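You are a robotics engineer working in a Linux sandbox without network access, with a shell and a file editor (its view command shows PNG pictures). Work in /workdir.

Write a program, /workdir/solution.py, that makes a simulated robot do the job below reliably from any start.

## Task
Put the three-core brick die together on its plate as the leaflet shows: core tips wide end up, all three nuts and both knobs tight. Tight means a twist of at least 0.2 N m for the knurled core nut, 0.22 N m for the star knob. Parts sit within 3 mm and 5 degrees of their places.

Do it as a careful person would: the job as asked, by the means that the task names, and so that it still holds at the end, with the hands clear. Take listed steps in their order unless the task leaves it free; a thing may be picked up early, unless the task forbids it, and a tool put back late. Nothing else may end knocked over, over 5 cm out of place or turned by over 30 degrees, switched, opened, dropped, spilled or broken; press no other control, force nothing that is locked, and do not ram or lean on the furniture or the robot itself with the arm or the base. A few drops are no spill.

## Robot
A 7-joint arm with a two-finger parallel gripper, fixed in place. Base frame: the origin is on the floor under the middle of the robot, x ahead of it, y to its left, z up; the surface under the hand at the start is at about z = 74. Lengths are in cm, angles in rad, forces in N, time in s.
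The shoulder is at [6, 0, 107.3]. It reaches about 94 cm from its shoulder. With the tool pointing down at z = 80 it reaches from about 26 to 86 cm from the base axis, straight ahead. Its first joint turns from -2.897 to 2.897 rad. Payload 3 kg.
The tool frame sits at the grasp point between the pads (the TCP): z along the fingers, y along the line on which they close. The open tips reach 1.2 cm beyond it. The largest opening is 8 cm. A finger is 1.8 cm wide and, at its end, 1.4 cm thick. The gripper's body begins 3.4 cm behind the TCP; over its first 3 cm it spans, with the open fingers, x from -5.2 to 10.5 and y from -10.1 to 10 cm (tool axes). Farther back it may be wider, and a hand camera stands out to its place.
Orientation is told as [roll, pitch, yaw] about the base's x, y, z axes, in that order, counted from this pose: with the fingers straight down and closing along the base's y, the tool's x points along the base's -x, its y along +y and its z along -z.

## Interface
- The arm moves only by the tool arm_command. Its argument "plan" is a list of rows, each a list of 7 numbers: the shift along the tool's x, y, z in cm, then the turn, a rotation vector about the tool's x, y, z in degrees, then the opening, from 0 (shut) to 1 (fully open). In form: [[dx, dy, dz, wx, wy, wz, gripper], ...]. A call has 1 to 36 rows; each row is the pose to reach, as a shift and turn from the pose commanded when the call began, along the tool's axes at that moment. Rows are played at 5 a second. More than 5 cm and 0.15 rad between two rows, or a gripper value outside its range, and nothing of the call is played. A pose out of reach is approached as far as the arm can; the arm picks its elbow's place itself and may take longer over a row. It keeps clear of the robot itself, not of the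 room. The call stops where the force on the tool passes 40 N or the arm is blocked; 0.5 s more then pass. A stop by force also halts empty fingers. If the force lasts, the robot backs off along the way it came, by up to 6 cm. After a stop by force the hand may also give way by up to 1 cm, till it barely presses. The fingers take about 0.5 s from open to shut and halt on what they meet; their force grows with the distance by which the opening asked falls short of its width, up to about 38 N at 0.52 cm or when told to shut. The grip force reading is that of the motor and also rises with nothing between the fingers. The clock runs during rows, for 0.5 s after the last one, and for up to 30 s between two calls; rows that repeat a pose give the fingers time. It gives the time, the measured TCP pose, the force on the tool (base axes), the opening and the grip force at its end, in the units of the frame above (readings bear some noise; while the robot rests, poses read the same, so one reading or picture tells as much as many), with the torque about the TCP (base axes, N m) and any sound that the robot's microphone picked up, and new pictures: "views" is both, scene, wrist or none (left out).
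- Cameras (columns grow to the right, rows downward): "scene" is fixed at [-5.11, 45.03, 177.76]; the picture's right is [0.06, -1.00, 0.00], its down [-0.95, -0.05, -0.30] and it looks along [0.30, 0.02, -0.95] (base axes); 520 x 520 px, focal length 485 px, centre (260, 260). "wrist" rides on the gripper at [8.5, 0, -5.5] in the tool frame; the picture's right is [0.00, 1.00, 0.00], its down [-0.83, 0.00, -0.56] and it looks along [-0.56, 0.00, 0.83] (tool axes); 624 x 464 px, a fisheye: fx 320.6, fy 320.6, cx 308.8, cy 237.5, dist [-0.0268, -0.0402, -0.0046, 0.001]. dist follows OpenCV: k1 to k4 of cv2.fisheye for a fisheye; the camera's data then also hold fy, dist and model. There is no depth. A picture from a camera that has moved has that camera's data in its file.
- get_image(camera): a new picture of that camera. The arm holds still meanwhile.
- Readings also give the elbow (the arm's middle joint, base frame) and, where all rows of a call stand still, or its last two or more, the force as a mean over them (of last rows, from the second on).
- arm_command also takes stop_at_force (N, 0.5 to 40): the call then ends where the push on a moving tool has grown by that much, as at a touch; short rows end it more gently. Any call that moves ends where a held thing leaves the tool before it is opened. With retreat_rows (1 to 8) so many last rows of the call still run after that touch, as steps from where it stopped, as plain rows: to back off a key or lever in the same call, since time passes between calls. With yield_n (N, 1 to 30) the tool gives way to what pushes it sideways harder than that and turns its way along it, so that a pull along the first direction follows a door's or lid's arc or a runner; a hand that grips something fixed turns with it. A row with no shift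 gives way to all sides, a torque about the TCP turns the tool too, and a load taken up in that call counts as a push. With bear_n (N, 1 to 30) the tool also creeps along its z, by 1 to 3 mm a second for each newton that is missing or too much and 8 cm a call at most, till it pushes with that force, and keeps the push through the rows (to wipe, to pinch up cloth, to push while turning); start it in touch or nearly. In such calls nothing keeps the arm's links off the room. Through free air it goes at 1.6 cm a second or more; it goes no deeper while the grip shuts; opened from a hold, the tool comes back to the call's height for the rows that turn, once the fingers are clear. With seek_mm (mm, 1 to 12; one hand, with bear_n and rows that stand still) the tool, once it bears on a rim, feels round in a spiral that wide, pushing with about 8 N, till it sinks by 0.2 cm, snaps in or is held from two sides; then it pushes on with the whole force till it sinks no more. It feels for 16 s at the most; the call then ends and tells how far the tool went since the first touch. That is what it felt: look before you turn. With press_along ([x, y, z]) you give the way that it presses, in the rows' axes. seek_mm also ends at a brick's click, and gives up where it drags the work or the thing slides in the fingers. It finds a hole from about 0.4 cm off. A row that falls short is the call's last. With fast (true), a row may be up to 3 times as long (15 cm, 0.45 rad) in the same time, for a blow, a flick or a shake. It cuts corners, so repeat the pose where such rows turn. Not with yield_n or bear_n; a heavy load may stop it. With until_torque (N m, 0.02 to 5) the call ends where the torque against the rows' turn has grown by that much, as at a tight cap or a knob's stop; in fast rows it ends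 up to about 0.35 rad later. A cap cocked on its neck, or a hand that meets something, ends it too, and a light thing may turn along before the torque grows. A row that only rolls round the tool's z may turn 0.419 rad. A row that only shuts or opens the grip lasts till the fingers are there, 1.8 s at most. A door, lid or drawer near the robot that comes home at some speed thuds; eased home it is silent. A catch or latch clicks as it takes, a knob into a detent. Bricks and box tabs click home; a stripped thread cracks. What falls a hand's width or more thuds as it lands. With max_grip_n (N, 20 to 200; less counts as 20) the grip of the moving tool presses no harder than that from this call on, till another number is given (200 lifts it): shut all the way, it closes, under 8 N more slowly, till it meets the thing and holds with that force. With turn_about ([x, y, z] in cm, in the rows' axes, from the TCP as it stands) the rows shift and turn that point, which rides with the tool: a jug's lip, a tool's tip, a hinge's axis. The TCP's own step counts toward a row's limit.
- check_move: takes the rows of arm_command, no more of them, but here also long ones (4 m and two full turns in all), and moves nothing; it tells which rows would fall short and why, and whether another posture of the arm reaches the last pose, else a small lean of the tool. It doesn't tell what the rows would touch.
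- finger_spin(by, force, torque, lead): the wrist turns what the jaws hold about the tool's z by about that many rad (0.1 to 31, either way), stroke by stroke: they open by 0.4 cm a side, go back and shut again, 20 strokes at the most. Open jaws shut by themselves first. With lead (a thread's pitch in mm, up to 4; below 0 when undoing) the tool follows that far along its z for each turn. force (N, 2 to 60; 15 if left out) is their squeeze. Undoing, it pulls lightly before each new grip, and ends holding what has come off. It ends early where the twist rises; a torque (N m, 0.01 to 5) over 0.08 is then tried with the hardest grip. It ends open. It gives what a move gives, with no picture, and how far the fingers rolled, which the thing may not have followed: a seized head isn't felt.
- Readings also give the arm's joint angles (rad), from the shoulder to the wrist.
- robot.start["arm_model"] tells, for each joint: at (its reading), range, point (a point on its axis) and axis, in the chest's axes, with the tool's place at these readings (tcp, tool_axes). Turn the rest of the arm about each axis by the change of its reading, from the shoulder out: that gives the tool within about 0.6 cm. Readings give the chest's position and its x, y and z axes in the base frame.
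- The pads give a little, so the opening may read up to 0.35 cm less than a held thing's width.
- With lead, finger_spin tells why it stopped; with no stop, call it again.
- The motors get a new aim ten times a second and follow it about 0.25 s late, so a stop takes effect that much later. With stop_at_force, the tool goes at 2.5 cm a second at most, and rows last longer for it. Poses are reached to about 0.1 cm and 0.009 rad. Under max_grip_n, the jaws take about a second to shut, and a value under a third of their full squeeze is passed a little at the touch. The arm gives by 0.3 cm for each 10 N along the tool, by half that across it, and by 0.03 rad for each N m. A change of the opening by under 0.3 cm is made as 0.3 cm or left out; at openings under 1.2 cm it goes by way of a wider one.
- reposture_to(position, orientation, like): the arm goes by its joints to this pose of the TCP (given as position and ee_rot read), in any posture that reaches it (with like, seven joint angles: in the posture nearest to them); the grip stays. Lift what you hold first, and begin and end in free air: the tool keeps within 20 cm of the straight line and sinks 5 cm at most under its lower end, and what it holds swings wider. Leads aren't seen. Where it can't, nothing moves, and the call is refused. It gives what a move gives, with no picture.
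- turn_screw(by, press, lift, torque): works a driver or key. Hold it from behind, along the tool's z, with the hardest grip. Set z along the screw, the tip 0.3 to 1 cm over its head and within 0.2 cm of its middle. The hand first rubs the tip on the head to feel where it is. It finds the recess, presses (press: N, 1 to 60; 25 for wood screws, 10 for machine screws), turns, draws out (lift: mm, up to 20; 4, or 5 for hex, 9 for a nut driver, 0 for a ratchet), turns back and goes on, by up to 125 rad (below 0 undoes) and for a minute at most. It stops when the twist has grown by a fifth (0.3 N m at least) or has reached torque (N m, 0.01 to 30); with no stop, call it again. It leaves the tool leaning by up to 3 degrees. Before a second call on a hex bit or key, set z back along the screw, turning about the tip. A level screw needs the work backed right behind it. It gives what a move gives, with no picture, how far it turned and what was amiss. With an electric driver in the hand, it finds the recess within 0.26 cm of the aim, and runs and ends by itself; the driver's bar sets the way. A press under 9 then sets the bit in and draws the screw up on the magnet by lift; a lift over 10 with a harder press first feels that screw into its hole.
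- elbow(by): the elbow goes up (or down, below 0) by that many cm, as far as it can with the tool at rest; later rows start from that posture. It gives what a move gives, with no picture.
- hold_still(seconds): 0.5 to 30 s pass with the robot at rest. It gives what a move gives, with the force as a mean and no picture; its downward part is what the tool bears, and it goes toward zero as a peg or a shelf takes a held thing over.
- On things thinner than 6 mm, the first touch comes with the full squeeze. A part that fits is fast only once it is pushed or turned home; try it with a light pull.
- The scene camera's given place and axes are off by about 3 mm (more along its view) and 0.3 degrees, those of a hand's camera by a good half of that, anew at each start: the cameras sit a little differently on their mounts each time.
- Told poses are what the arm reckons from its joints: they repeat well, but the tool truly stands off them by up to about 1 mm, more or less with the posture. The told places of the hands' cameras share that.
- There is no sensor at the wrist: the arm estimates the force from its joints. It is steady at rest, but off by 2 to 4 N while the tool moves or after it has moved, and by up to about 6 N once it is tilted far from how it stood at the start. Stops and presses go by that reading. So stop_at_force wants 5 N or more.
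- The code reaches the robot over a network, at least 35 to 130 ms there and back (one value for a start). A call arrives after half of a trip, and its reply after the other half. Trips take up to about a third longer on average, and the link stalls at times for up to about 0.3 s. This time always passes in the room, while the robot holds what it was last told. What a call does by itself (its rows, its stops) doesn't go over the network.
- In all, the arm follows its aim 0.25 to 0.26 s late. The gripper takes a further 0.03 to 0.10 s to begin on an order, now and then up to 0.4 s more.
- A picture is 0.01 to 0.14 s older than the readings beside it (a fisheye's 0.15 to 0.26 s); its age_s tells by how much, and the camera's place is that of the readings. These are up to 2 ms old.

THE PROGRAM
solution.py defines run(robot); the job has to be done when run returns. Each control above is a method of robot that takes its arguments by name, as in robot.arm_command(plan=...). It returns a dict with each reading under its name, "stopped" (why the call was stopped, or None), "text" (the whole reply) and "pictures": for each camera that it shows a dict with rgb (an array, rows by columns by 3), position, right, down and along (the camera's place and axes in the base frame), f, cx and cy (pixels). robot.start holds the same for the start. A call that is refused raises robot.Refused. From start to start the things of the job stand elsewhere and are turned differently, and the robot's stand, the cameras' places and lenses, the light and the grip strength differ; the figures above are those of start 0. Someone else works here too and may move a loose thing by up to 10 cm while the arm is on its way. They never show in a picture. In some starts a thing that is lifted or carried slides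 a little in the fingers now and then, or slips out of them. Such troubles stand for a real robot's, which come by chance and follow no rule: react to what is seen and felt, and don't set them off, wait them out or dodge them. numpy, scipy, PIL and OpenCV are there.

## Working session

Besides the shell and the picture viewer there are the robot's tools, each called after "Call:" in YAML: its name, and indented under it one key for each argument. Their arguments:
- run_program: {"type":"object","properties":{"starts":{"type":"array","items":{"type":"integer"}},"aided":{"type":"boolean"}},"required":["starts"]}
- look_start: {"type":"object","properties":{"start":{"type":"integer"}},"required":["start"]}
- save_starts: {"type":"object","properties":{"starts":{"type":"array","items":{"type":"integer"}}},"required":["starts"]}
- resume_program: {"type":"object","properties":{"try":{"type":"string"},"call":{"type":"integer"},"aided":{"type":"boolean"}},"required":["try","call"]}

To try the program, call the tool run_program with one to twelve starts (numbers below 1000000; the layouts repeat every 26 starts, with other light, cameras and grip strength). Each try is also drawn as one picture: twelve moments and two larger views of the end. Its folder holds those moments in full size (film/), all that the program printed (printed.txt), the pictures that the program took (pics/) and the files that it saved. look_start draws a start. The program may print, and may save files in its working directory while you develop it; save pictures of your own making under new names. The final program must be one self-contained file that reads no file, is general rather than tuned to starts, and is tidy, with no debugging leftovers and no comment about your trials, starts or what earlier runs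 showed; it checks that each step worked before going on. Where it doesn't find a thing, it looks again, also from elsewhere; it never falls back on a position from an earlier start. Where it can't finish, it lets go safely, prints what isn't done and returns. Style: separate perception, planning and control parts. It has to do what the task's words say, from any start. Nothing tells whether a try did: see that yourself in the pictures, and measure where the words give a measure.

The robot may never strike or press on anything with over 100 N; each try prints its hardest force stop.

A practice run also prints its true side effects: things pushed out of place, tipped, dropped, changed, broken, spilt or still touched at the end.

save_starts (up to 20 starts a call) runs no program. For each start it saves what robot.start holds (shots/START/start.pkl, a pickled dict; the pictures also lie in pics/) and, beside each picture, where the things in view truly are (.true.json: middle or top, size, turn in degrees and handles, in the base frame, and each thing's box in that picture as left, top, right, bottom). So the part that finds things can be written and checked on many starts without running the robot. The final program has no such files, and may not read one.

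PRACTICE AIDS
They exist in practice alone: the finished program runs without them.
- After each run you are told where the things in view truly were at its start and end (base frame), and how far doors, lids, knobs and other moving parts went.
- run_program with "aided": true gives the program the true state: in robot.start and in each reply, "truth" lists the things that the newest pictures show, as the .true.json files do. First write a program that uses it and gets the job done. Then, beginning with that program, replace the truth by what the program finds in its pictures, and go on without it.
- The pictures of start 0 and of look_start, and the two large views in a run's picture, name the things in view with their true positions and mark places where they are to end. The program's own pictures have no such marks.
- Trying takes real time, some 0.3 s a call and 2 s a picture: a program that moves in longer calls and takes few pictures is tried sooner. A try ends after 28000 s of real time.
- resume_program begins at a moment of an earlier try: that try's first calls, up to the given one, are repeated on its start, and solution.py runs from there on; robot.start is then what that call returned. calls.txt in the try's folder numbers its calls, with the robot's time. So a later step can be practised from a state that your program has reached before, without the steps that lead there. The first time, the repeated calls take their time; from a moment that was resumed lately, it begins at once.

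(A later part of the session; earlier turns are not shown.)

```bash
cd /workdir; cat src/35_search.py src/25_kit.py; cat dev/devtail.py; cat dev/lg.sh
```

```text
# =============================================================================
# Perception: finding things
# =============================================================================

UNKNOWN = np.float32(0.3)
LEAST_SCORE, SURE_SCORE = 0.36, 0.55


class Thing:
    """A part, the plate or the leaflet at a pose, with the score of the evidence for it."""

    def __init__(self, kind, place, score=0.0):
        if kind.reversible and place[2, 2] < -0.5:
            place = place @ pose(2 * kind.middle, turn(ON_HEAD))
        self.kind, self.pose, self.score = kind, place, score

    @property
    def place(self):
        return apply(self.pose, self.kind.middle)

    @property
    def model(self):
        return self.kind.shape, self.pose

    @property
    def rest(self):
        return self.kind.rests[self.kind.angles_to_rests(self.pose[2, :3]).argmin()]

    @property
    def footing(self):
        """The level frame on the table under the thing's middle, from which its rest is counted."""
        rest = self.rest
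        axis = 2 if rest.lying else 0
        yaw = azimuth(self.pose[:3, axis]) - azimuth(rest.pose[:3, axis])
        return flat_pose(*self.place[:2], TABLE_Z, yaw)


def ramp(values, zero, one):
    return ((values - zero) / (one - zero)).clip(0, 1).astype(np.float32)


def colour_maps(view):
    """How well each pixel fits each colour of the kit, judged against the wooden table."""
    logs = np.log(view.image + 4)
    warm, red = logs[..., 0] - logs[..., 2], logs[..., 0] - logs[..., 1]
    wood = (warm > 0.2) & (warm < 1.0) & (red > 0.06) & (red < 0.45) & (logs[..., 0] > 3.5)
    if wood.any():
        warm, red = warm - np.median(warm[wood]), red - np.median(red[wood])
    light = logs.mean(axis=2)
    around = cv2.medianBlur(view.image.mean(axis=2).astype(np.uint8), 31)
    relative = light - np.log(around + 4.0)
    yellow = warm - 2.2 * red
    grey = ramp(warm, -0.15, -0.33) * ramp(warm, -1.0, -0.8) * ramp(red, 0.1, 0.0)
    glare = ramp(view.image.max(axis=2), 200, 230) * ramp(red, -0.05, -0.12)
    return {
        "wood": (np.abs(warm) < 0.17) & (np.abs(red) < 0.08) & wood,
        "grey": np.maximum(grey * ramp(yellow, 0.35, 0.2), glare),
        "black": np.maximum(grey * ramp(relative, 0.5, 0.2), ramp(relative, -0.2, -0.5)),
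        "blue": ramp(warm, -0.7, -0.95),
        "red": ramp(red, 0.15, 0.3) * ramp(yellow, 0.0, -0.15),
        "brass": np.maximum.reduce([ramp(yellow, 0.1, 0.25) * ramp(red, 0.2, 0.1),
                                    ramp(warm, 0.35, 0.55) * ramp(yellow, -0.2, 0.0), 0.8 * glare]),
    }


def table_outline(view):
    """Points round the largest stretch of bare table that the view shows near the camera."""
    wood = cv2.medianBlur(colour_maps(view)["wood"].astype(np.uint8), 7)
    contours, _ = cv2.findContours(cv2.erode(wood, np.ones((7, 7))), cv2.RETR_EXTERNAL, cv2.CHAIN_APPROX_NONE)
    if not contours:
        return []
    points = view.on_level(max(contours, key=cv2.contourArea)[::5, 0], TABLE_Z)
    return [point[:2] for point in points if distance(point, view.eye) < view.eye[2] - TABLE_Z]


def probes(rest):
    """Points on a thing's top, and groups of points just outside it."""
    length, width = rest.size[:2] / 2
    if rest.kind is PLATE:
        xs, ys = np.linspace(-1, 1, 9), np.linspace(-1, 1, 5)

        def frame(x, y):
            return [[(x * t, s * y) for t in xs] for s in (-1, 1)] + \
                   [[(s * x, y * t) for t in ys] for s in (-1, 1)]

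        inside = sum(frame(16.0, 8.1) + frame(13.6, 6.8), [])
        return np.array(inside), [np.array(group) for group in frame(18, 10) + frame(11.2, 4.4)]
    if rest.kind is LEAFLET:
        rows = [np.array([(x, y) for x in np.linspace(1 - length, length - 1, 11)])
                for y in (-0.8, 0.5, 1.5)]
        ends = [np.array([(s * (length + d), 0.5) for d in (0.8, 2)]) for s in (-1, 1)]
        return np.vstack(rows[1:]), rows[:1] + ends
    if rest.kind.round:
        circle = np.array([heading(k * math.pi / 6)[:2] for k in range(12)])
        inner, outer = min(length, width), math.hypot(length, width * rest.lying)
        inside = np.vstack([circle * (inner - 0.3), circle[::2] * (inner / 2 + 0.1)])
        return inside, np.split(circle * (outer + 0.45), 4)
    xs = np.linspace(0.4 - length, length - 0.4, 9)
    inside = np.array([(x, s * max(width - 0.4, 0.2)) for x in xs for s in (-1, 1)])
    sides = [np.array([(x, s * (width + 0.6)) for x in xs]) for s in (-1, 1)]
    ends = [np.array([(s * (length + d), 0) for d in (0.6, 1.0)]) for s in (-1, 1)]
    return inside, sides + ends


def colour_peaks(view, likeness, rest, centre, radius, limit):
    """The places and headings at which a thing's outline best matches the colours."""
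    kind = rest.kind
    step = 0.2 if kind.round else 0.35 if kind in PARTS else 0.6
    inside, outside = probes(rest)
    pad = int((math.hypot(*rest.size[:2]) / 2 + 2) / step)
    half = int(radius / step)
    axis = np.arange(-half - pad, half + pad + 1) * step
    xs, ys = np.meshgrid(centre[0] + axis, centre[1] + axis, indexing="ij")

    def plane(share):
        pixels = view.project(np.stack([xs, ys, np.full_like(xs, TABLE_Z + share * rest.size[2])], axis=-1))
        values = np.where(view.in_frame(pixels), view.sample(pixels, likeness), UNKNOWN)
        return cv2.GaussianBlur(values, (0, 0), 0.5)

    def at(values, point, spin):
        i, j = np.round(spin @ point / step).astype(int) + pad
        return values[i:i + 2 * half + 1, j:j + 2 * half + 1]

    top, bottom = map(plane, (0.6, 0.3) if kind.round and rest.lying else (1, 0))
    body, beside = 0.75 * top + 0.25 * bottom, np.minimum(top, bottom)
    best = np.full((2 * half + 1,) * 2, -1, np.float32)
    yaws = np.zeros_like(best)
    for yaw in [0] if kind.round else np.arange(0, kind.period, 1.6 * step / max(rest.size)):
        spin = turn((0, 0, yaw))[:2, :2]
        groups = [sum(at(beside, p, spin) for p in group) / len(group) for group in outside]
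        score = sum(at(body, p, spin) for p in inside) / len(inside)
        score -= 0.7 * sum(groups) / len(groups) + 0.3 * np.maximum.reduce(groups)
        yaws[score > best] = yaw
        best = np.maximum(best, score)
    window = np.ones((int(1.2 / step) | 1,) * 2, np.uint8)
    peaks = np.argwhere(((best >= cv2.dilate(best, window)) & (best > 0.3))[1:-1, 1:-1]) + 1
    things = []
    for i, j in sorted(map(tuple, peaks), key=lambda peak: -best[peak])[:20 * limit]:
        footing = flat_pose(xs[i + pad, j + pad], ys[i + pad, j + pad], TABLE_Z, yaws[i, j])
        thing = Thing(kind, footing @ rest.pose)
        if len(things) < limit and not any(overlap(thing, other) for other in things):
            things.append(thing)
    return things


def overlap(first, second):
    """Whether the middle of either thing lies within the other, unless it is on top of it."""
    if distance(first.place, second.place) > max(first.kind.size + second.kind.size) \
            or abs(first.place[2] - second.place[2]) > (first.rest.size[2] + second.rest.size[2]) / 2 - 0.4:
        return False
    return any((np.abs(apply(inverse(a.footing), b.place)) < a.rest.size / 2 + 0.3)[:2].all()
               for a, b in ((first, second), (second, first)))


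def best_fit(view, thing, moves, freedom, others, reaches):
    """The best of the fits that begin at the thing moved by each twist, in a level frame at its middle."""
    frame = pose(thing.place, thing.footing[:3, :3])
    fits = [fit_pose([view], thing.kind.shape, frame @ from_twist(move) @ inverse(frame) @ thing.pose,
                     np.array(freedom), others, reaches, frame @ from_twist(move)) for move in moves]
    return max(fits, key=lambda fit: fit.support)


def refine(view, thing, others, slack):
    """Fits a thing that lies on the table, trying the shifts and turns that its colours leave open."""
    kind, rest = thing.kind, thing.rest
    scale = view.focal[0] / np.linalg.norm(thing.place - view.eye)
    reach = float(np.clip(0.8 * slack * scale, 2, 10))
    reaches = (reach, max(2, 0.6 * reach), max(2, 0.35 * reach), 2)
    freedom = [slack, slack, *((0.3, 0.005, 0.005) if kind is PLATE else (0.03, 0, 0)), 0.2 * bool(rest.period)]
    if slack < 0.5:
        return best_fit(view, thing, [np.zeros(6)], freedom, others, reaches)
    yaws = np.arange(0, rest.period - 0.01, 0.35 if kind.round else math.pi) if rest.period else [0]
    sideways = [0] if kind.round and rest.period else [0, -slack, slack]
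    fit = best_fit(view, thing, [(0, y, 0, 0, 0, yaw) for y in sideways for yaw in yaws], freedom, others, reaches)
    if 0.3 < fit.support < 0.9:
        lengthways = [-1, 1] if kind.round or kind is PLATE else [-3.6, -2.4, -1.2, 1.2, 2.4, 3.6]
        moves = [(x * slack, 0, 0, 0, 0, 0) for x in lengthways]
        other = best_fit(view, Thing(kind, fit.pose), moves, freedom, others, reaches)
        fit = other if other.support > fit.support + 0.02 else fit
    return fit


def refine_propped(view, fit, kind, others):
    """Fits anew a part that may lie on or against other things, raised and tilted."""
    freedom, reaches = (0.6, 0.6, 0.6, 0.2, 0.2 if kind.round else 0.08, 0.2), (12, 8, 5, 3, 2, 2)
    thing = Thing(kind, fit.pose)
    sight = apply(inverse(thing.footing), view.eye)
    tilts = [(0, 0), (0.4, 0), (-0.4, 0)] + ([(0, 0.4), (0, -0.4)] if kind.round else [])
    moves = [(*(sight * lift / sight[2]), *tilt, 0) for lift in (0.3, 1.1, 2.2, 3.0) for tilt in tilts]
    if not kind.round:
        moves += [(*(sight * lift / sight[2]), 0, side * 2 * lift / kind.size[0], 0)
                  for lift in (0.6, 1.1, 1.6) for side in (-1, 1)]
    propped = best_fit(view, thing, moves, freedom, others, reaches)
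    moves = [(x, 0, 0, 0, 0, 0) for x in ((0,) if kind.round else (0, -1, 1, -2, 2))]
    propped = best_fit(view, Thing(kind, propped.pose), moves, freedom, others, reaches[1:])
    lowest = apply(propped.pose, kind.corners)[:, 2].min() - TABLE_Z
    return propped if -0.25 < lowest < 3.5 and propped.support > max(0.55, fit.support + 0.12) else fit


def outline_contrast(fit, shape, likeness, clear):
    """By how much better the colours match just inside a fitted outline than just outside it."""
    edges, back = fit.edges[0], inverse(fit.pose)
    view = edges.view
    scale = view.focal[0] / np.linalg.norm(apply(fit.pose, edges.local) - view.eye, axis=1)
    step = (0.25 * scale).clip(1.8)[:, None] * edges.normals
    pixels = np.vstack([edges.pixels + step, edges.pixels - step])
    inside = shape.hides(apply(back, view.eye), apply(back, view.eye + 300 * view.rays(pixels)), 0.0)
    values, weights = view.sample(pixels, likeness), view.sample(pixels, clear.astype(np.float32))
    within, without = (((values * weights)[side].sum() + 2 * UNKNOWN) / (weights[side].sum() + 2)
                       for side in (inside, ~inside))
    return float(within - without)


def detect(view, kinds, centre, radius, others=(), known=(), fallen=()):
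    """The things of these kinds within radius of centre, best first; known ones get a bonus.

    Things of the kinds in fallen may lie in any way, all others stand upright on the table.
    """
    colours, clear = colour_maps(view), view.clear_pixels(others, TABLE_Z)
    guesses = [(thing, 0.3, 0.1) for thing in known if distance(thing.place, centre) < radius]
    for kind in kinds:
        likeness = np.where(clear, colours[kind.colour], UNKNOWN)
        for rest in kind.rests if kind in fallen else [kind.upright]:
            peaks = colour_peaks(view, likeness, rest, centre, radius, 8)
            guesses += [(thing, 0.6, -0.03 * bool(rest.regrips)) for thing in peaks]

    def scored(kind, fit, bonus):
        if fit.count < 15:
            return Thing(kind, fit.pose)
        contrast = outline_contrast(fit, kind.shape, colours[kind.colour], clear)
        seen = share_seen(view, Thing(kind, fit.pose), others)
        return Thing(kind, fit.pose, fit.support * min(1.0, 1.25 * contrast) * min(1.0, 2 * seen) ** 2 + bonus)

    fits = [(thing.kind, refine(view, thing, others, slack), bonus) for thing, slack, bonus in guesses]
    found = [scored(*fit) for fit in fits]
    for thing, (kind, fit, bonus) in zip(list(found), fits):
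        rivals = [other for other in found if other.score > 0.72 and other.kind.colour == kind.colour]
        if kind in fallen and thing.score > 0.15 and not any(overlap(thing, rival) for rival in rivals):
            found.append(scored(kind, refine_propped(view, fit, kind, others), bonus - 0.05))
    kept = []
    for thing in sorted(found, key=lambda thing: -thing.score):
        if thing.score > LEAST_SCORE and not any(overlap(thing, other) for other in kept):
            kept.append(thing)
    return kept


def detect_leaflet(view, plate):
    """The leaflet's foot behind the plate, or None."""
    clear = view.clear_pixels([plate.model], TABLE_Z)
    likeness = np.where(clear, colour_maps(view)["grey"], UNKNOWN)
    peaks = colour_peaks(view, likeness, LEAFLET.upright, apply(plate.pose, (0, 22, 0)), 15, 5)
    facing = [peak for peak in peaks if peak.pose[:3, 1] @ plate.pose[:3, 1] > 0.8]
    return facing[0] if facing else None


def block_surface(low, high, step):
    axes = [np.linspace(a, b, 2 + int((b - a) / step)) for a, b in zip(low, high)]
    points = np.array(np.meshgrid(*axes)).reshape(3, -1).T
    return points[((points == low) | (points == high)).any(axis=1)]


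@lru_cache(maxsize=None)
def part_points(kind):
    if kind.round:
        return kind.corners
    return np.vstack([block_surface(hull.min(axis=0), hull.max(axis=0), 0.8) for hull in kind.shape.hulls])


def share_seen(view, thing, others):
    return view.sees(apply(thing.pose, part_points(thing.kind)), others).mean()


def fit_in_hand(view, kind, in_hand):
    """How a held part sits in the jaws: as believed, unless the picture shows that it has slid."""
    spins = [flat_pose(0, 0, 0, yaw) for yaw in ((0, -0.35, 0.35) if kind is KNOB else (0,))]
    swivel = 0.2 if kind is KNOB else 0.03 if kind is BRIDGE else 0.0 if kind.round else 0.003

    def best(slides, freedom, reaches):
        starts = [view.tool @ from_twist((x, 0, z, 0, pitch, 0)) @ in_hand @ spin
                  for x, z, pitch in slides for spin in spins]
        fits = [fit_pose([view], kind.shape, start, np.array([*freedom, swivel]), (), reaches, view.tool)
                for start in starts]
        return max(fits, key=lambda fit: fit.support)

    fit = best([(0, 0, 0)], (0.02, 0.03, 0.02, 0.005, 0.005), (4, 3, 2, 2))
    note('      in hand', kind.name, 'firm %.2f' % fit.support, tw(inverse(view.tool) @ fit.pose @ inverse(in_hand)))  #dev
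    for slides in (product([0], (0, 0.3, 0.6), (0, -0.08, 0.08)),
                   product((-1.2, -0.6, 0, 0.6, 1.2), (0, 0.4, 0.8), (0, -0.2, 0.2))):
        loose = best(slides, (0.15, 0.03, 0.3, 0.01, 0.05), (8, 5, 3, 2, 2))
        if loose.support > fit.support + 0.1: note('      SLID %.2f>%.2f' % (fit.support, loose.support), tw(inverse(view.tool) @ loose.pose @ inverse(in_hand)))  #dev
        fit = loose if loose.support > fit.support + 0.1 else fit
        if fit.support > (0.6 if kind.round else 0.8):
            break
    return fit


def fit_on_seat(view, kind, home, guide, others):
    """The best fit of a part at the pose home, or else caught higher up on the guides there."""
    freedom = np.array([0.08, 0.08, 0.3, 0.005, 0.005, 0.2 if kind is KNOB else 0.003])
    spins = (0, -0.35, 0.35) if kind is KNOB else (0,)

    def best(starts):
        fits = [fit_pose([view], kind.shape, home @ start @ flat_pose(0, 0, 0, spin), freedom, others)
                for start in starts for spin in spins]
        return max(fits, key=lambda fit: fit.support * (fit.count >= 15))

    fit = best([np.eye(4)])
    if fit.support > 0.7:
        return fit
    slants = (0,) if kind.round else (0, -1, 1)
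    caught = best([from_twist((0, 0, z, 0, 2 * slant * z / kind.size[0], 0))
                   for z in np.arange(0.4, guide, 0.4) for slant in slants])
    return caught if caught.support > fit.support + 0.15 else fit


@dataclass(eq=False)
class Kind:
    """One sort of part: its model, its body's size, and how it is gripped.

    The TCP is at the height grip_z of an upright part and at one of turn_z of a
    fallen one. A reversible part is the same upside down.
    """
    name: str
    shape: Shape
    colour: str
    size: tuple
    period: float = math.pi
    grip_z: float = 0.0
    turn_z: tuple = ()
    reversible: bool = False
    tumbles: tuple = ()

    def __post_init__(self):
        self.round = self.size[0] == self.size[1]
        self.middle = np.array([0, 0, self.size[2] / 2])
        self.corners = np.vstack(self.shape.hulls) if self.round else \
            self.middle + np.array(list(product((-0.5, 0.5), repeat=3))) * self.size
        self.upright = Rest(self, (0, 0, 0), regrips=0, settle=0.45 if self.round else 0.2)
        self.rests = [self.upright] + [Rest(self, *tumble) for tumble in self.tumbles]

    def angles_to_rests(self, ups):
        """The angles between directions of the part's own and the one that is up in each rest."""
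        x, y, z = np.atleast_2d(ups).T
        x, y = (0 * x, np.hypot(x, y)) if self.round else (abs(x), abs(y))
        folded = np.c_[x, y, abs(z) if self.reversible else z]
        return np.arccos((folded @ np.array([rest.up for rest in self.rests]).T).clip(-1, 1))


class Rest:
    """A way to lie on a level surface, reached from upright by a turn.

    A part that is let go within the angle settle of it falls into it, and has to
    be gripped and turned regrips times to get upright again.
    """

    def __init__(self, kind, rotation_vector, regrips, settle):
        rotation = turn(rotation_vector)
        self.kind, self.up, self.regrips, self.settle = kind, rotation[2], regrips, settle
        corners = kind.corners @ rotation.T
        low, high = corners.min(axis=0), corners.max(axis=0)
        self.size = high - low
        self.pose = pose(-np.r_[(low + high)[:2] / 2, low[2]], rotation)
        self.lying = abs(self.up[2]) < 0.9
        self.period = kind.period if not self.lying else math.pi if kind.reversible else 2 * math.pi


ON_SIDE, ON_HEAD, ON_END = (math.pi / 2, 0, 0), (math.pi, 0, 0), (0, -math.pi / 2, 0)
ON_CONE = (math.atan2(1.0, 0.6), 0, 0)
ROD_WIDTH = 0.8

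PLATE = Kind("plate", plate_shape(), "grey", (34, 18, PLATE_HEIGHT))
LEAFLET = Kind("leaflet", leaflet_shape(44), "grey", (42, 1, 0), period=2 * math.pi)
BRIDGE = Kind("core bridge", bar_shape(29, 1.6, 1.2, rods=(-CORE_PITCH, 0, CORE_PITCH)),
              "grey", (29, 1.6, 1.2), grip_z=4.6, turn_z=(4.6,), tumbles=[(ON_SIDE, 1, 0.1)])
SLEEVE = Kind("core sleeve", round_shape([(0, 0.9), (1.8, 0.9)], 0.44),
              "black", (1.8, 1.8, 1.8), period=0, grip_z=2.0, turn_z=(0.4, 0.9, 1.4),
              reversible=True, tumbles=[(ON_SIDE, 1, 0.3)])
TIP = Kind("core tip", round_shape([(0, 1.1), (1.0, 1.7), (2.12, 1.7), (2.2, 1.62)], 0.44),
           "grey", (3.4, 3.4, 2.2), period=0, grip_z=1.9, turn_z=(1.2, 1.6),
           tumbles=[(ON_CONE, 1, 0.2), (ON_SIDE, 1, 0.3), (ON_HEAD, 2, 0.4)])
NUT = Kind("core nut", round_shape([(0, 1.32), (1.3, 1.32)], 0.42),
           "brass", (2.65, 2.65, 1.3), period=0, grip_z=1.35, turn_z=(0.15, 0.65, 1.15),
           reversible=True, tumbles=[(ON_SIDE, 1, 0.1)])
SHORT_LINER = Kind("short liner", bar_shape(11.9, 1.8, 3, [(-DOWEL_SPAN, 0.35), (DOWEL_SPAN, 0.35)]),
                   "grey", (11.9, 1.8, 3), grip_z=2.7, turn_z=(0.8, 1.5, 2.2),
                   reversible=True, tumbles=[(ON_SIDE, 2, 0.2), (ON_END, 1, 0.015)])
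LONG_LINER = Kind("long liner", bar_shape(15.6, 1.8, 3, [(-WALL_Y, 0.35), (WALL_Y, 0.35)]),
                  "grey", (15.6, 1.8, 3), grip_z=2.7, turn_z=(0.8, 1.5, 2.2),
                  reversible=True, tumbles=[(ON_SIDE, 2, 0.2), (ON_END, 1, 0.015)])
CLAMP = Kind("clamp bar", bar_shape(29, 1.8, 1, [(-WALL_X, 0.35), (0, 0.45), (WALL_X, 0.35)]),
             "blue", (29, 1.8, 1), grip_z=1.35, reversible=True)
KNOB = Kind("star knob", knob_shape(), "red", (3.4, 3.4, 1.6), period=math.pi / 3, grip_z=1.5,
            turn_z=(0.6, 1.0, 1.5), tumbles=[(ON_SIDE, 1, 0.2), (ON_HEAD, 2, 0.4)])
PARTS = (BRIDGE, SLEEVE, TIP, NUT, SHORT_LINER, LONG_LINER, CLAMP, KNOB)




import pickle
np.set_printoptions(precision=2, suppress=True, linewidth=200)
_LOG, _N = [], [0]
def note(*a):
    line = ' '.join(str(x) for x in a)
    with open('log.txt', 'a') as f: f.write(line + '\n')
    if 'slipped at' in line: print(line)
def tw(m):
    return '[' + ' '.join('%.0f' % v for v in to_twist(m) * [100, 100, 100, 1000, 1000, 1000]) + ']'
def keep(view, arm):
    _N[0] += 1
    pic = dict(arm.reply['pictures']['wrist']); pic['rgb'] = cv2.imencode('.png', pic['rgb'])[1].tobytes()
    pickle.dump({'pic': pic, 'width': arm.width, 'err': arm.mount_error, 'truth': arm.reply.get('truth')}, open('v%03d.pkl' % _N[0], 'wb'))
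    note('      (v%03d)' % _N[0])
    if _N[0] > 230: raise Stuck('dev cap')
def dev_skip(job):
    pass
def dev_hook(job, plan):
    pass
#!/bin/bash
# compact one-line-per-part log
python - "$@" <<'P'
import sys,re
for d in sys.argv[1:]:
    print('==',d); out=''
    for l in open(f'/workdir/runs/{d}/log.txt'):
        l=l.rstrip(); s=l.strip()
        if l[0]!=' ' and ' t ' in l and not l.startswith('SETBACK'):
            print(out); out=l.split('[')[0].replace('core ','').replace(' liner','L').strip()+' t'+l.split(' t ')[-1].split('.')[0]+':'
        elif s.startswith('SLID'): out+=' SLID('+s[5:]+')'
        elif s.startswith('down'): out+=' d'+s.split()[1]
        elif s.startswith('felt'): out+=' f'+s.split()[1]
        elif s.startswith('sits'): out+=' s'+s.split()[1]
        elif s.startswith('spin'): out+=' sp%.0f'%float(s.split()[2])+('T' if 'rose' in s else '('+s[-8:-4]+')' if 'N m' in s else '')
        elif s.startswith('Grip') and ' regrips 0' not in s: out+=' G(rest%s,%s)'%(s.split('rest ')[1][0],s.split('regrips ')[1][0])
        elif s.startswith('Push'): out+=' PUSH'
        elif s.startswith('aside'): out+=' ASIDE'+s.split('rest ')[1][0]
        elif s.startswith('seen None'): out+=' MOVED'
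        elif s.startswith('SETBACK'): out+=' !'+s[8:70]
        elif '40 N' in s or 'passed its' in s: out+=' F40'
        elif s.startswith('slipped'): out+=' SLIP'
        elif s.startswith('survey'): out+=' S'
        elif s.startswith('X'): out+=' {'+s[2:]+'}'
    print(out)
P
```

```bash
cd /workdir; ls runs | tail -20; ls runs/015_start28 | grep -v '^v[0-9]' ; grep -h spin runs/015_start*/log.txt | cut -c1-260 | head -70
```

```text
009_start8
010_start3
010_start8
011_start3
012_start1
012_start2
012_start4
012_start5
013_start0
013_start3
013_start6
013_start7
014_start10
014_start12
014_start13
014_start14
015_start27
015_start28
015_start30
015_start42
calls.txt
film
film.png
log.txt
pics
printed.txt
solution.py
      spin 973.4 17.628 7 [29.43, 53.67, 81.92] [-0.019, -0.002, -1.227] 4.1 None
      spin 1034.2 15.708 6 [29.42, 53.57, 81.59] [-0.012, 0.003, -1.239] 4.06 None
      spin 1104.1 10.647 8 [29.38, 53.63, 81.78] [-0.004, 0.003, 0.677] 4.03 None
      spin 1172.2 17.628 7 [29.41, 53.67, 81.73] [-0.004, 0.002, -1.269] 4.0 None
      spin 1244.8 9.669 8 [29.35, 53.55, 81.81] [0.0, 0.003, 1.437] 4.06 it turns too hard, or the strokes slip, at about 0.36 N m
      spin 1347.1 17.977 7 [34.42, 48.49, 81.88] [0.012, 0.023, -1.466] 3.94 None
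      spin 1417.0 18.675 7 [34.44, 48.46, 81.6] [-0.009, 0.014, -1.304] 3.94 None
      spin 1480.4 15.708 6 [34.51, 48.57, 81.8] [0.0, 0.002, -1.305] 4.0 None
      spin 1544.5 15.708 6 [34.47, 48.47, 81.75] [-0.002, 0.007, -1.313] 4.1 None
      spin 1606.6 15.708 6 [34.51, 48.52, 81.75] [-0.01, 0.004, -1.314] 4.1 None
      spin 1668.2 15.708 6 [34.52, 48.43, 81.74] [-0.005, 0.005, -1.327] 4.1 None
      spin 478.4 17.802 7 [40.0, 50.1, 82.01] [-0.004, 0.005, -1.344] 3.94 None
      spin 538.9 15.708 6 [40.03, 50.04, 81.47] [-0.005, -0.007, -1.36] 4.06 None
      spin 610.4 11.764 8 [39.82, 50.18, 81.73] [-0.001, 0.003, -0.672] 3.95 None
      spin 677.5 16.406 6 [40.1, 50.07, 81.76] [-0.016, -0.01, -1.363] 3.98 None
      spin 727.1 8.255 5 [39.96, 50.14, 81.78] [0.0, 0.0, -0.269] 4.02 the twist at the wrist rose to the torque asked for
      spin 815.6 17.977 7 [45.05, 44.92, 81.9] [0.002, 0.012, -1.525] 3.94 None
      spin 876.2 15.708 6 [45.04, 44.87, 81.63] [-0.002, 0.009, -1.531] 3.95 None
      spin 939.9 12.566 7 [45.08, 45.0, 81.81] [-0.002, -0.003, -1.545] 4.0 None
      spin 1007.5 15.708 6 [45.15, 44.97, 81.76] [-0.012, 0.0, -1.545] 4.1 None
      spin 1073.7 15.708 6 [45.2, 44.95, 81.7] [-0.009, 0.007, -1.548] 4.1 None
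      spin 1140.9 15.708 6 [45.2, 44.96, 81.73] [-0.012, -0.009, -1.552] 4.1 None
      spin 427.2 17.628 7 [32.88, 50.12, 81.96] [0.0, 0.009, -1.307] 4.07 None
      spin 490.3 15.708 6 [32.87, 50.07, 81.63] [-0.005, 0.009, -1.313] 4.03 None
      spin 539.6 7.016 5 [32.89, 50.17, 81.76] [0.0, 0.007, 1.053] 4.0 the twist at the wrist rose to the torque asked for
      spin 633.9 18.151 7 [38.02, 45.2, 82.01] [-0.007, -0.005, -1.531] 3.96 None
      spin 697.0 15.708 6 [37.92, 44.94, 81.5] [-0.009, 0.005, -1.534] 3.96 None
      spin 735.0 5.533 4 [37.96, 44.97, 81.74] [-0.002, -0.002, -0.9] 4.0 the twist at the wrist rose to the torque asked for
      spin 825.2 18.151 7 [43.06, 39.87, 81.9] [-0.014, 0.004, -1.665] 4.11 None
      spin 889.0 15.708 6 [43.06, 40.0, 81.57] [-0.009, -0.005, -1.672] 4.03 None
      spin 925.7 4.381 4 [43.04, 39.95, 81.8] [-0.007, 0.0, 0.101] 4.03 the twist at the wrist rose to the torque asked for
      spin 1339.8 17.977 7 [42.8, 49.95, 82.09] [-0.005, 0.002, -1.422] 5.22 None
      spin 1404.0 15.708 6 [42.8, 49.98, 81.74] [-0.014, 0.005, -1.435] 5.18 None
      spin 1450.1 4.084 5 [42.83, 49.99, 82.03] [-0.004, -0.005, 1.07] 5.18 the twist at the wrist rose to the torque asked for
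      spin 1545.1 17.977 7 [33.07, 40.19, 82.19] [-0.002, -0.012, -1.471] 5.11 None
      spin 1610.0 15.708 6 [33.07, 40.18, 81.85] [-0.007, -0.005, -1.482] 5.11 None
      spin 1662.9 6.231 6 [33.05, 40.2, 81.93] [-0.002, -0.007, -0.229] 5.14 the twist at the wrist rose to the torque asked for
      spin 401.3 17.802 7 [40.07, 50.07, 81.86] [0.002, 0.007, -1.393] 4.09 None
      spin 461.6 15.708 6 [40.04, 50.0, 81.52] [-0.009, 0.005, -1.412] 4.06 None
      spin 527.9 15.708 6 [40.15, 50.07, 81.73] [-0.01, -0.005, -1.408] 3.94 None
      spin 597.7 15.708 6 [40.01, 50.17, 81.87] [-0.003, 0.009, -1.415] 3.97 None
      spin 663.7 15.708 6 [40.07, 49.99, 81.84] [-0.005, -0.002, -1.429] 3.97 None
      spin 735.8 10.647 8 [39.99, 50.1, 81.83] [0.0, 0.005, 0.475] 4.03 None
```

```bash
cd /workdir; grep -n -i spin runs/015_start28/calls.txt | cut -c1-600 | head -20; cat runs/015_start28/printed.txt | head -30; grep -n "finger_spin" -r dev/*.py | head -20
```

```text
152:152 478.4 s finger_spin
154:154 538.9 s finger_spin
156:156 610.4 s finger_spin
158:158 677.5 s finger_spin
160:160 727.1 s finger_spin
174:174 815.6 s finger_spin
176:176 876.2 s finger_spin
178:178 939.9 s finger_spin
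180:180 1007.5 s finger_spin
182:182 1073.7 s finger_spin
184:184 1140.9 s finger_spin
Trying again at the core nut: the core nut did not become tight.
Trying again at the core nut: the core nut did not go on to its seat.
Trying again at the core nut: the core nut did not go on to its seat.
Trying again at the core nut: the core nut did not go on to its seat.
Trying again at the core nut: the core nut did not go on to its seat.
Trying again at the core nut: the core nut did not go on to its seat.
Trying again at the core nut: the core nut did not go on to its seat.
Trying again at the core nut: the core nut did not go on to its seat.
Stopped: the core nut could not be mounted. Not mounted: core nut, core nut, short liner, short liner, short liner, short liner, long liner, long liner, clamp bar, clamp bar, star knob, star knob.
dev/exp3b.py:21:                a.rep = robot.finger_spin(by=12, force=20, torque=0.3, lead=1.25); a.say('spin'); print('left', a.tool[2, 3] + z)
dev/x5.py:35:        r = arm.read(self.robot.finger_spin(by=31, force=20, torque=(0.22, 0.28, 0.35)[k - 7], lead=1.25))
```

```bash
cd /workdir; grep -h -i "spin" runs/01[2-4]_start*/log.txt | cut -c1-200 | awk '{print}' | head -120
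```

```text
      spin 419.4 17.628 7 [29.44, 53.64, 82.05] [-0.012, 0.002, -1.209] None
      spin 482.5 15.708 6 [29.49, 53.58, 81.94] [-0.009, 0.002, -1.231] None
      spin 552.5 15.708 6 [29.45, 53.6, 81.89] [-0.012, 0.011, -1.243] None
      spin 603.9 8.151 5 [29.57, 53.94, 82.05] [0.012, 0.019, 0.604] the twist at the wrist rose to the torque asked for
      spin 695.4 17.628 7 [34.44, 48.48, 81.95] [-0.007, 0.005, -1.267] None
      spin 757.4 15.708 6 [34.52, 48.47, 81.74] [0.0, 0.009, -1.279] None
      spin 792.8 5.009 4 [34.49, 48.53, 81.67] [0.007, 0.002, -0.079] the twist at the wrist rose to the torque asked for
      spin 1103.2 17.802 7 [39.33, 53.45, 82.25] [-0.004, -0.011, -1.29] None
      spin 1166.8 15.708 6 [39.37, 53.44, 81.93] [-0.007, 0.003, -1.3] None
      spin 1203.2 4.538 4 [39.31, 53.43, 81.84] [0.006, -0.002, 1.365] the twist at the wrist rose to the torque asked for
      spin 1294.1 17.802 7 [29.58, 43.68, 82.24] [-0.009, -0.009, -1.33] None
      spin 1358.1 15.708 6 [29.55, 43.73, 82.04] [-0.004, -0.003, -1.339] None
      spin 1403.0 4.538 5 [29.57, 43.68, 81.97] [0.002, 0.007, 2.295] the twist at the wrist rose to the torque asked for
      spin 409.1 17.802 7 [40.16, 50.06, 82.0] [-0.005, 0.003, -1.358] None
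      spin 470.5 15.708 6 [40.17, 50.11, 81.83] [0.0, 0.012, -1.37] None
      spin 529.6 10.263 6 [40.13, 50.07, 81.84] [0.0, -0.007, 0.869] the twist at the wrist rose to the torque asked for
      spin 615.3 17.977 7 [45.18, 44.85, 82.04] [-0.002, -0.002, -1.541] None
      spin 676.9 15.708 6 [45.22, 44.97, 81.87] [-0.007, 0.005, -1.553] None
      spin 726.0 6.528 5 [45.15, 44.91, 81.87] [0.0, 0.004, 0.899] it turns too hard, or the strokes slip, at about 0.39 N m
      spin 830.2 17.977 7 [50.29, 39.83, 82.03] [0.003, -0.005, -1.534] None
      spin 891.3 15.708 6 [50.38, 39.87, 81.91] [-0.012, 0.004, -1.538] None
      spin 951.9 11.275 6 [50.28, 39.77, 81.82] [0.0, 0.019, -0.351] the twist at the wrist rose to the torque asked for
      spin 1294.6 17.802 7 [50.02, 49.77, 82.44] [0.012, 0.0, -1.412] None
      spin 1357.9 15.708 6 [50.02, 49.81, 82.26] [-0.002, 0.003, -1.421] None
      spin 1393.7 4.538 4 [50.01, 49.78, 82.24] [0.0, -0.009, 1.326] the twist at the wrist rose to the torque asked for
      spin 1484.3 18.151 7 [40.28, 40.06, 82.31] [-0.016, 0.0, -1.555] None
      spin 1548.5 15.708 6 [40.27, 40.01, 82.13] [0.004, 0.005, -1.571] None
      spin 1592.6 4.363 5 [40.27, 40.1, 82.08] [0.004, -0.009, 1.353] the twist at the wrist rose to the torque asked for
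      spin 417.9 17.628 7 [33.08, 50.02, 82.12] [0.003, 0.007, -1.305] None
      spin 477.7 15.708 6 [33.06, 50.16, 81.89] [0.005, 0.009, -1.319] None
      spin 547.8 13.718 7 [33.15, 50.09, 81.68] [0.0, 0.002, 0.106] it turns too hard, or the strokes slip, at about 0.34 N m
      spin 661.2 18.151 7 [38.06, 44.9, 81.94] [-0.012, 0.01, -1.546] None
      spin 722.0 15.533 6 [38.1, 44.84, 81.81] [-0.012, 0.011, -1.382] None
      spin 781.4 10.053 6 [38.06, 44.9, 81.83] [0.014, 0.012, 0.993] the twist at the wrist rose to the torque asked for
      spin 864.3 18.151 7 [43.21, 39.87, 82.04] [-0.019, 0.014, -1.667] None
      spin 924.8 15.708 6 [43.2, 39.86, 81.98] [-0.022, 0.017, -1.676] None
      spin 972.4 6.912 5 [43.14, 39.86, 82.04] [0.023, -0.003, 0.683] the twist at the wrist rose to the torque asked for
      spin 330.1 17.802 7 [32.91, 57.14, 82.12] [0.009, 0.01, -1.213] None
      spin 390.6 15.708 6 [32.9, 57.06, 82.01] [0.012, 0.02, -1.225] None
      spin 462.2 13.212 7 [32.99, 57.18, 82.1] [0.003, -0.026, 1.154] the twist at the wrist rose to the torque asked for
      spin 548.2 17.977 7 [37.9, 52.02, 82.1] [0.009, 0.002, -1.346] None
      spin 607.5 15.708 6 [37.99, 51.99, 82.02] [0.0, -0.002, -1.36] None
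      spin 666.6 10.053 6 [37.96, 51.95, 82.11] [-0.013, -0.004, 1.024] the twist at the wrist rose to the torque asked for
      spin 751.8 17.977 7 [43.09, 46.84, 82.16] [-0.002, 0.002, -1.501] None
      spin 811.0 15.708 6 [43.08, 46.93, 82.14] [0.004, 0.01, -1.51] None
      spin 879.7 15.708 6 [43.08, 46.88, 82.18] [0.002, 0.011, -1.506] None
      spin 949.3 15.708 6 [43.09, 46.93, 82.2] [-0.004, 0.003, -1.513] None
      spin 984.5 3.77 4 [43.08, 46.91, 82.28] [0.009, -0.005, 0.892] the twist at the wrist rose to the torque asked for
      spin 1509.3 17.802 7 [42.85, 56.98, 82.32] [0.004, -0.012, -1.164] None
      spin 1571.6 15.708 6 [42.85, 56.97, 82.19] [0.009, -0.009, -1.178] None
      spin 1606.1 4.102 4 [42.83, 56.92, 82.2] [-0.009, 0.005, 1.6] the twist at the wrist rose to the torque asked for
      spin 1696.8 17.977 7 [33.15, 47.14, 82.46] [-0.002, 0.0, -1.466] None
      spin 1758.6 15.533 6 [33.06, 47.24, 82.36] [0.012, -0.003, -1.302] None
      spin 1802.9 5.445 5 [33.1, 47.23, 82.42] [-0.005, 0.014, 1.581] the twist at the wrist rose to the torque asked for
```

```bash
cd /workdir; cat dev/x5.py; echo ------; cat dev/x6.py | head -70; echo ------; cat dev/x7.py | head -60; grep -rl "until_torque" runs/*/solution.py | head; ls runs
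```

```text
def brief(r):
    return {k: v for k, v in r.items() if k not in ('pictures', 'text', 'truth', 'joint angles', 'elbow', 'chest position', 'chest axes')}
OFFS = [0, .15, .35, .15, .15, .3, 0, .15, .3, .45]
def x_insert(self, seat):
    arm, bench = self.arm, self.bench
    k = len(bench.filled_seats)
    place = plan_mounting(bench, seat, self.in_hand, arm.yaw)
    self.travel(raised(way_in(seat, bench.plate.pose, place, self.in_hand)[0], HEADROOM - 0.4))
    view = self.look_at_held()
    plate = self.fit_plate(view, seat.pose)
    h = lambda: to_twist(inverse(plate @ seat.pose) @ arm.tool @ self.in_hand)[:3]
    nudge = OFFS[k] * plate[:3, 0]
    poses = [shifted(p, nudge) for p in way_in(seat, plate, place, self.in_hand)]
    arm.move([poses[0]] * 2, step=0.5)
    if k not in (4, 5):
        arm.move(poses[1:], step=0.3, stop_at_force=14)
        note('   X down', OFFS[k], h(), arm.reply['ft_force'])
    if k == 3:
        if h()[2] < 4: return
    if h()[2] > seat.rest + 0.2:
        t = arm.reply['time']
        r = arm.play([arm.aim] * 3, bear_n=12, seek_mm=4 if OFFS[k] < .2 else 8)
        arm.aim = arm.tool
        note('   X seek', h(), r['time'] - t, brief(r), r['text'][:500] if k in (1, 8) else '')
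        arm.look()
    if h()[2] > seat.rest + 0.4:
        arm.rise(3); OFFS[k] = 0
        return x_insert(self, seat)
def x_tighten(self, seat):
    arm = self.arm; self.held = None
    k = len(self.bench.filled_seats)
    for _ in range(4):
        arm.held_width = None
        r = arm.read(self.robot.finger_spin(by=31, force=20, torque=(0.22, 0.28, 0.35)[k - 7], lead=1.25))
        arm.opening = arm.width
        note('   X spin', brief(r))
        if r['stopped']: break
    arm.look()
    sgn = 1
    def sweep(steps, d):
        out = []
        for _ in range(steps):
            r = arm.play([arm.aim @ flat_pose(0, 0, 0, d)] * 2)
            out.append('%.3f:%.2f' % (wrap(-arm.yaw + y0), -r['torque'][2]))
        note('   X sweep', d, ' '.join(out))
    y0 = arm.yaw
    sweep(3, -0.03); sweep(3, 0.03)
    arm.shut(); note('   X shut', brief(arm.reply))
    sweep(8, 0.02); sweep(30, -0.03); sweep(36, 0.025)
    arm.open(4.2)
def x_work(self):
    self.survey()
    arm, bench = self.arm, self.bench
    knob = min(bench.of_kind(KNOB), key=lambda t: distance(t.place, SHOULDER))
    for seat in list(bench.open_seats)[:10]:
        note(seat.kind.name, seat.pose[:2, 3], 't', arm.reply['time'])
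        self.mount(seat)
    self.fetch(KNOB, [])
    arm.rise(2.5); arm.look()
    p = arm.tool[:3, 3].copy(); yaw = arm.yaw
    arm.move([hand_pose(p + (0, 0, 4), yaw, 0), hand_pose(p + (0, 0, 4), yaw, 1.0)])
    arm.open(6); self.held = None
    self.travel(hand_pose(p + (0, 0, 8), yaw, 0)); arm.look()
Job.insert, Job.tighten, Job.work = x_insert, x_tighten, x_work
------

def run(robot):
    arm = Arm(robot); arm.opening = 4.1
    base = arm.aim
    def sweep(n, d):
        out = []
        for _ in range(n):
            out.append(-arm.play([arm.aim @ flat_pose(0, 0, 0, d)] * 2)['torque'][2])
        return np.array(out)
    def yaw():
        r = arm.play([arm.aim] * 2, views='wrist')
        return [(t['centre'], t['yaw']) for t in r['truth'] if 'nut' in t['name']]
    print(yaw())
    F, G = [], []
    for k in range(6):
        arm.move([base @ flat_pose(0, 0, 0, -0.8 + 0.13 * k)])
        F.append(sweep(6, 0.05)[1:].mean())
        arm.shut(); w = arm.width
        g = sweep(12, 0.05); G.append(g[3:].mean())
        arm.open(4.1)
        F.append(sweep(6, 0.05)[1:].mean())
        print(k, w, g, '%.2f %.2f' % tuple(F[-2:]), yaw())
    print('free', np.mean(F), np.std(F), 'gripped', np.mean(G), np.std(G))
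------

def x_mount(self, seat):
    arm, bench, failed = self.arm, self.bench, []
    for _ in range(4):
        try:
            if not self.held:
                self.fetch(seat.kind, failed)
            self.insert(seat)
            if seat.torque and SPIN:
                self.tighten(seat)
            else:
                self.let_go()
            arm.rise(LOOK_HEIGHT)
            if not self.sits(seat, arm.look()):
                note('   doubt')
            bench.fill(seat)
            return
        except Setback as setback:
            note('SETBACK', seat.kind.name, setback)
            if isinstance(setback, Slipped):
                kind, self.held = self.held, None
                place = arm.tool[:3, 3].copy()
                note('   slipped at', kind.name, arm.reply['time'], place, 'plate frame', apply(inverse(bench.plate.pose), place))
                arm.open(FULL_OPENING)
                arm.rise(10)
                v = arm.look()
                bench.update(v, place, 18)
                for a in (-0.9, 0.9):
                    self.look_from(np.r_[place[:2], 90] + 2 * heading(bearing(place) + a), bearing(place) + a)
            elif 'was found' in str(setback) or 'not where' in str(setback):
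                break
            else:
                arm.rise(LOOK_HEIGHT)
    print('skipped', seat.kind.name)
    if self.held or seat.kind is BRIDGE: raise Stuck('x')
    if seat.kind in (SLEEVE, TIP, NUT):
        for other in [s for s in bench.open_seats if s.kind.round and distance(s.pose[:3, 3], seat.pose[:3, 3]) < 1]: bench.open_seats.remove(other)
    else: bench.open_seats.remove(seat)
def x_work(self):
    self.survey()
    while self.bench.open_seats:
        seat = self.bench.open_seats[0]
        note(seat.kind.name, seat.pose[:2, 3], 't', self.arm.reply['time'])
        self.mount(seat)
Job.mount, Job.work = x_mount, x_work
TRIES = 3
SPIN = True
003_start0
004_start0
005_start0
006_start3
007_start1
007_start11
007_start15
007_start18
007_start19
007_start2
007_start20
007_start21
007_start3
007_start4
007_start8
007_start9
008_start8
009_start0
009_start19
009_start3
009_start8
010_start3
010_start8
011_start3
012_start1
012_start2
012_start4
012_start5
013_start0
013_start3
013_start6
013_start7
014_start10
014_start12
014_start13
014_start14
015_start27
015_start28
015_start30
015_start42
```

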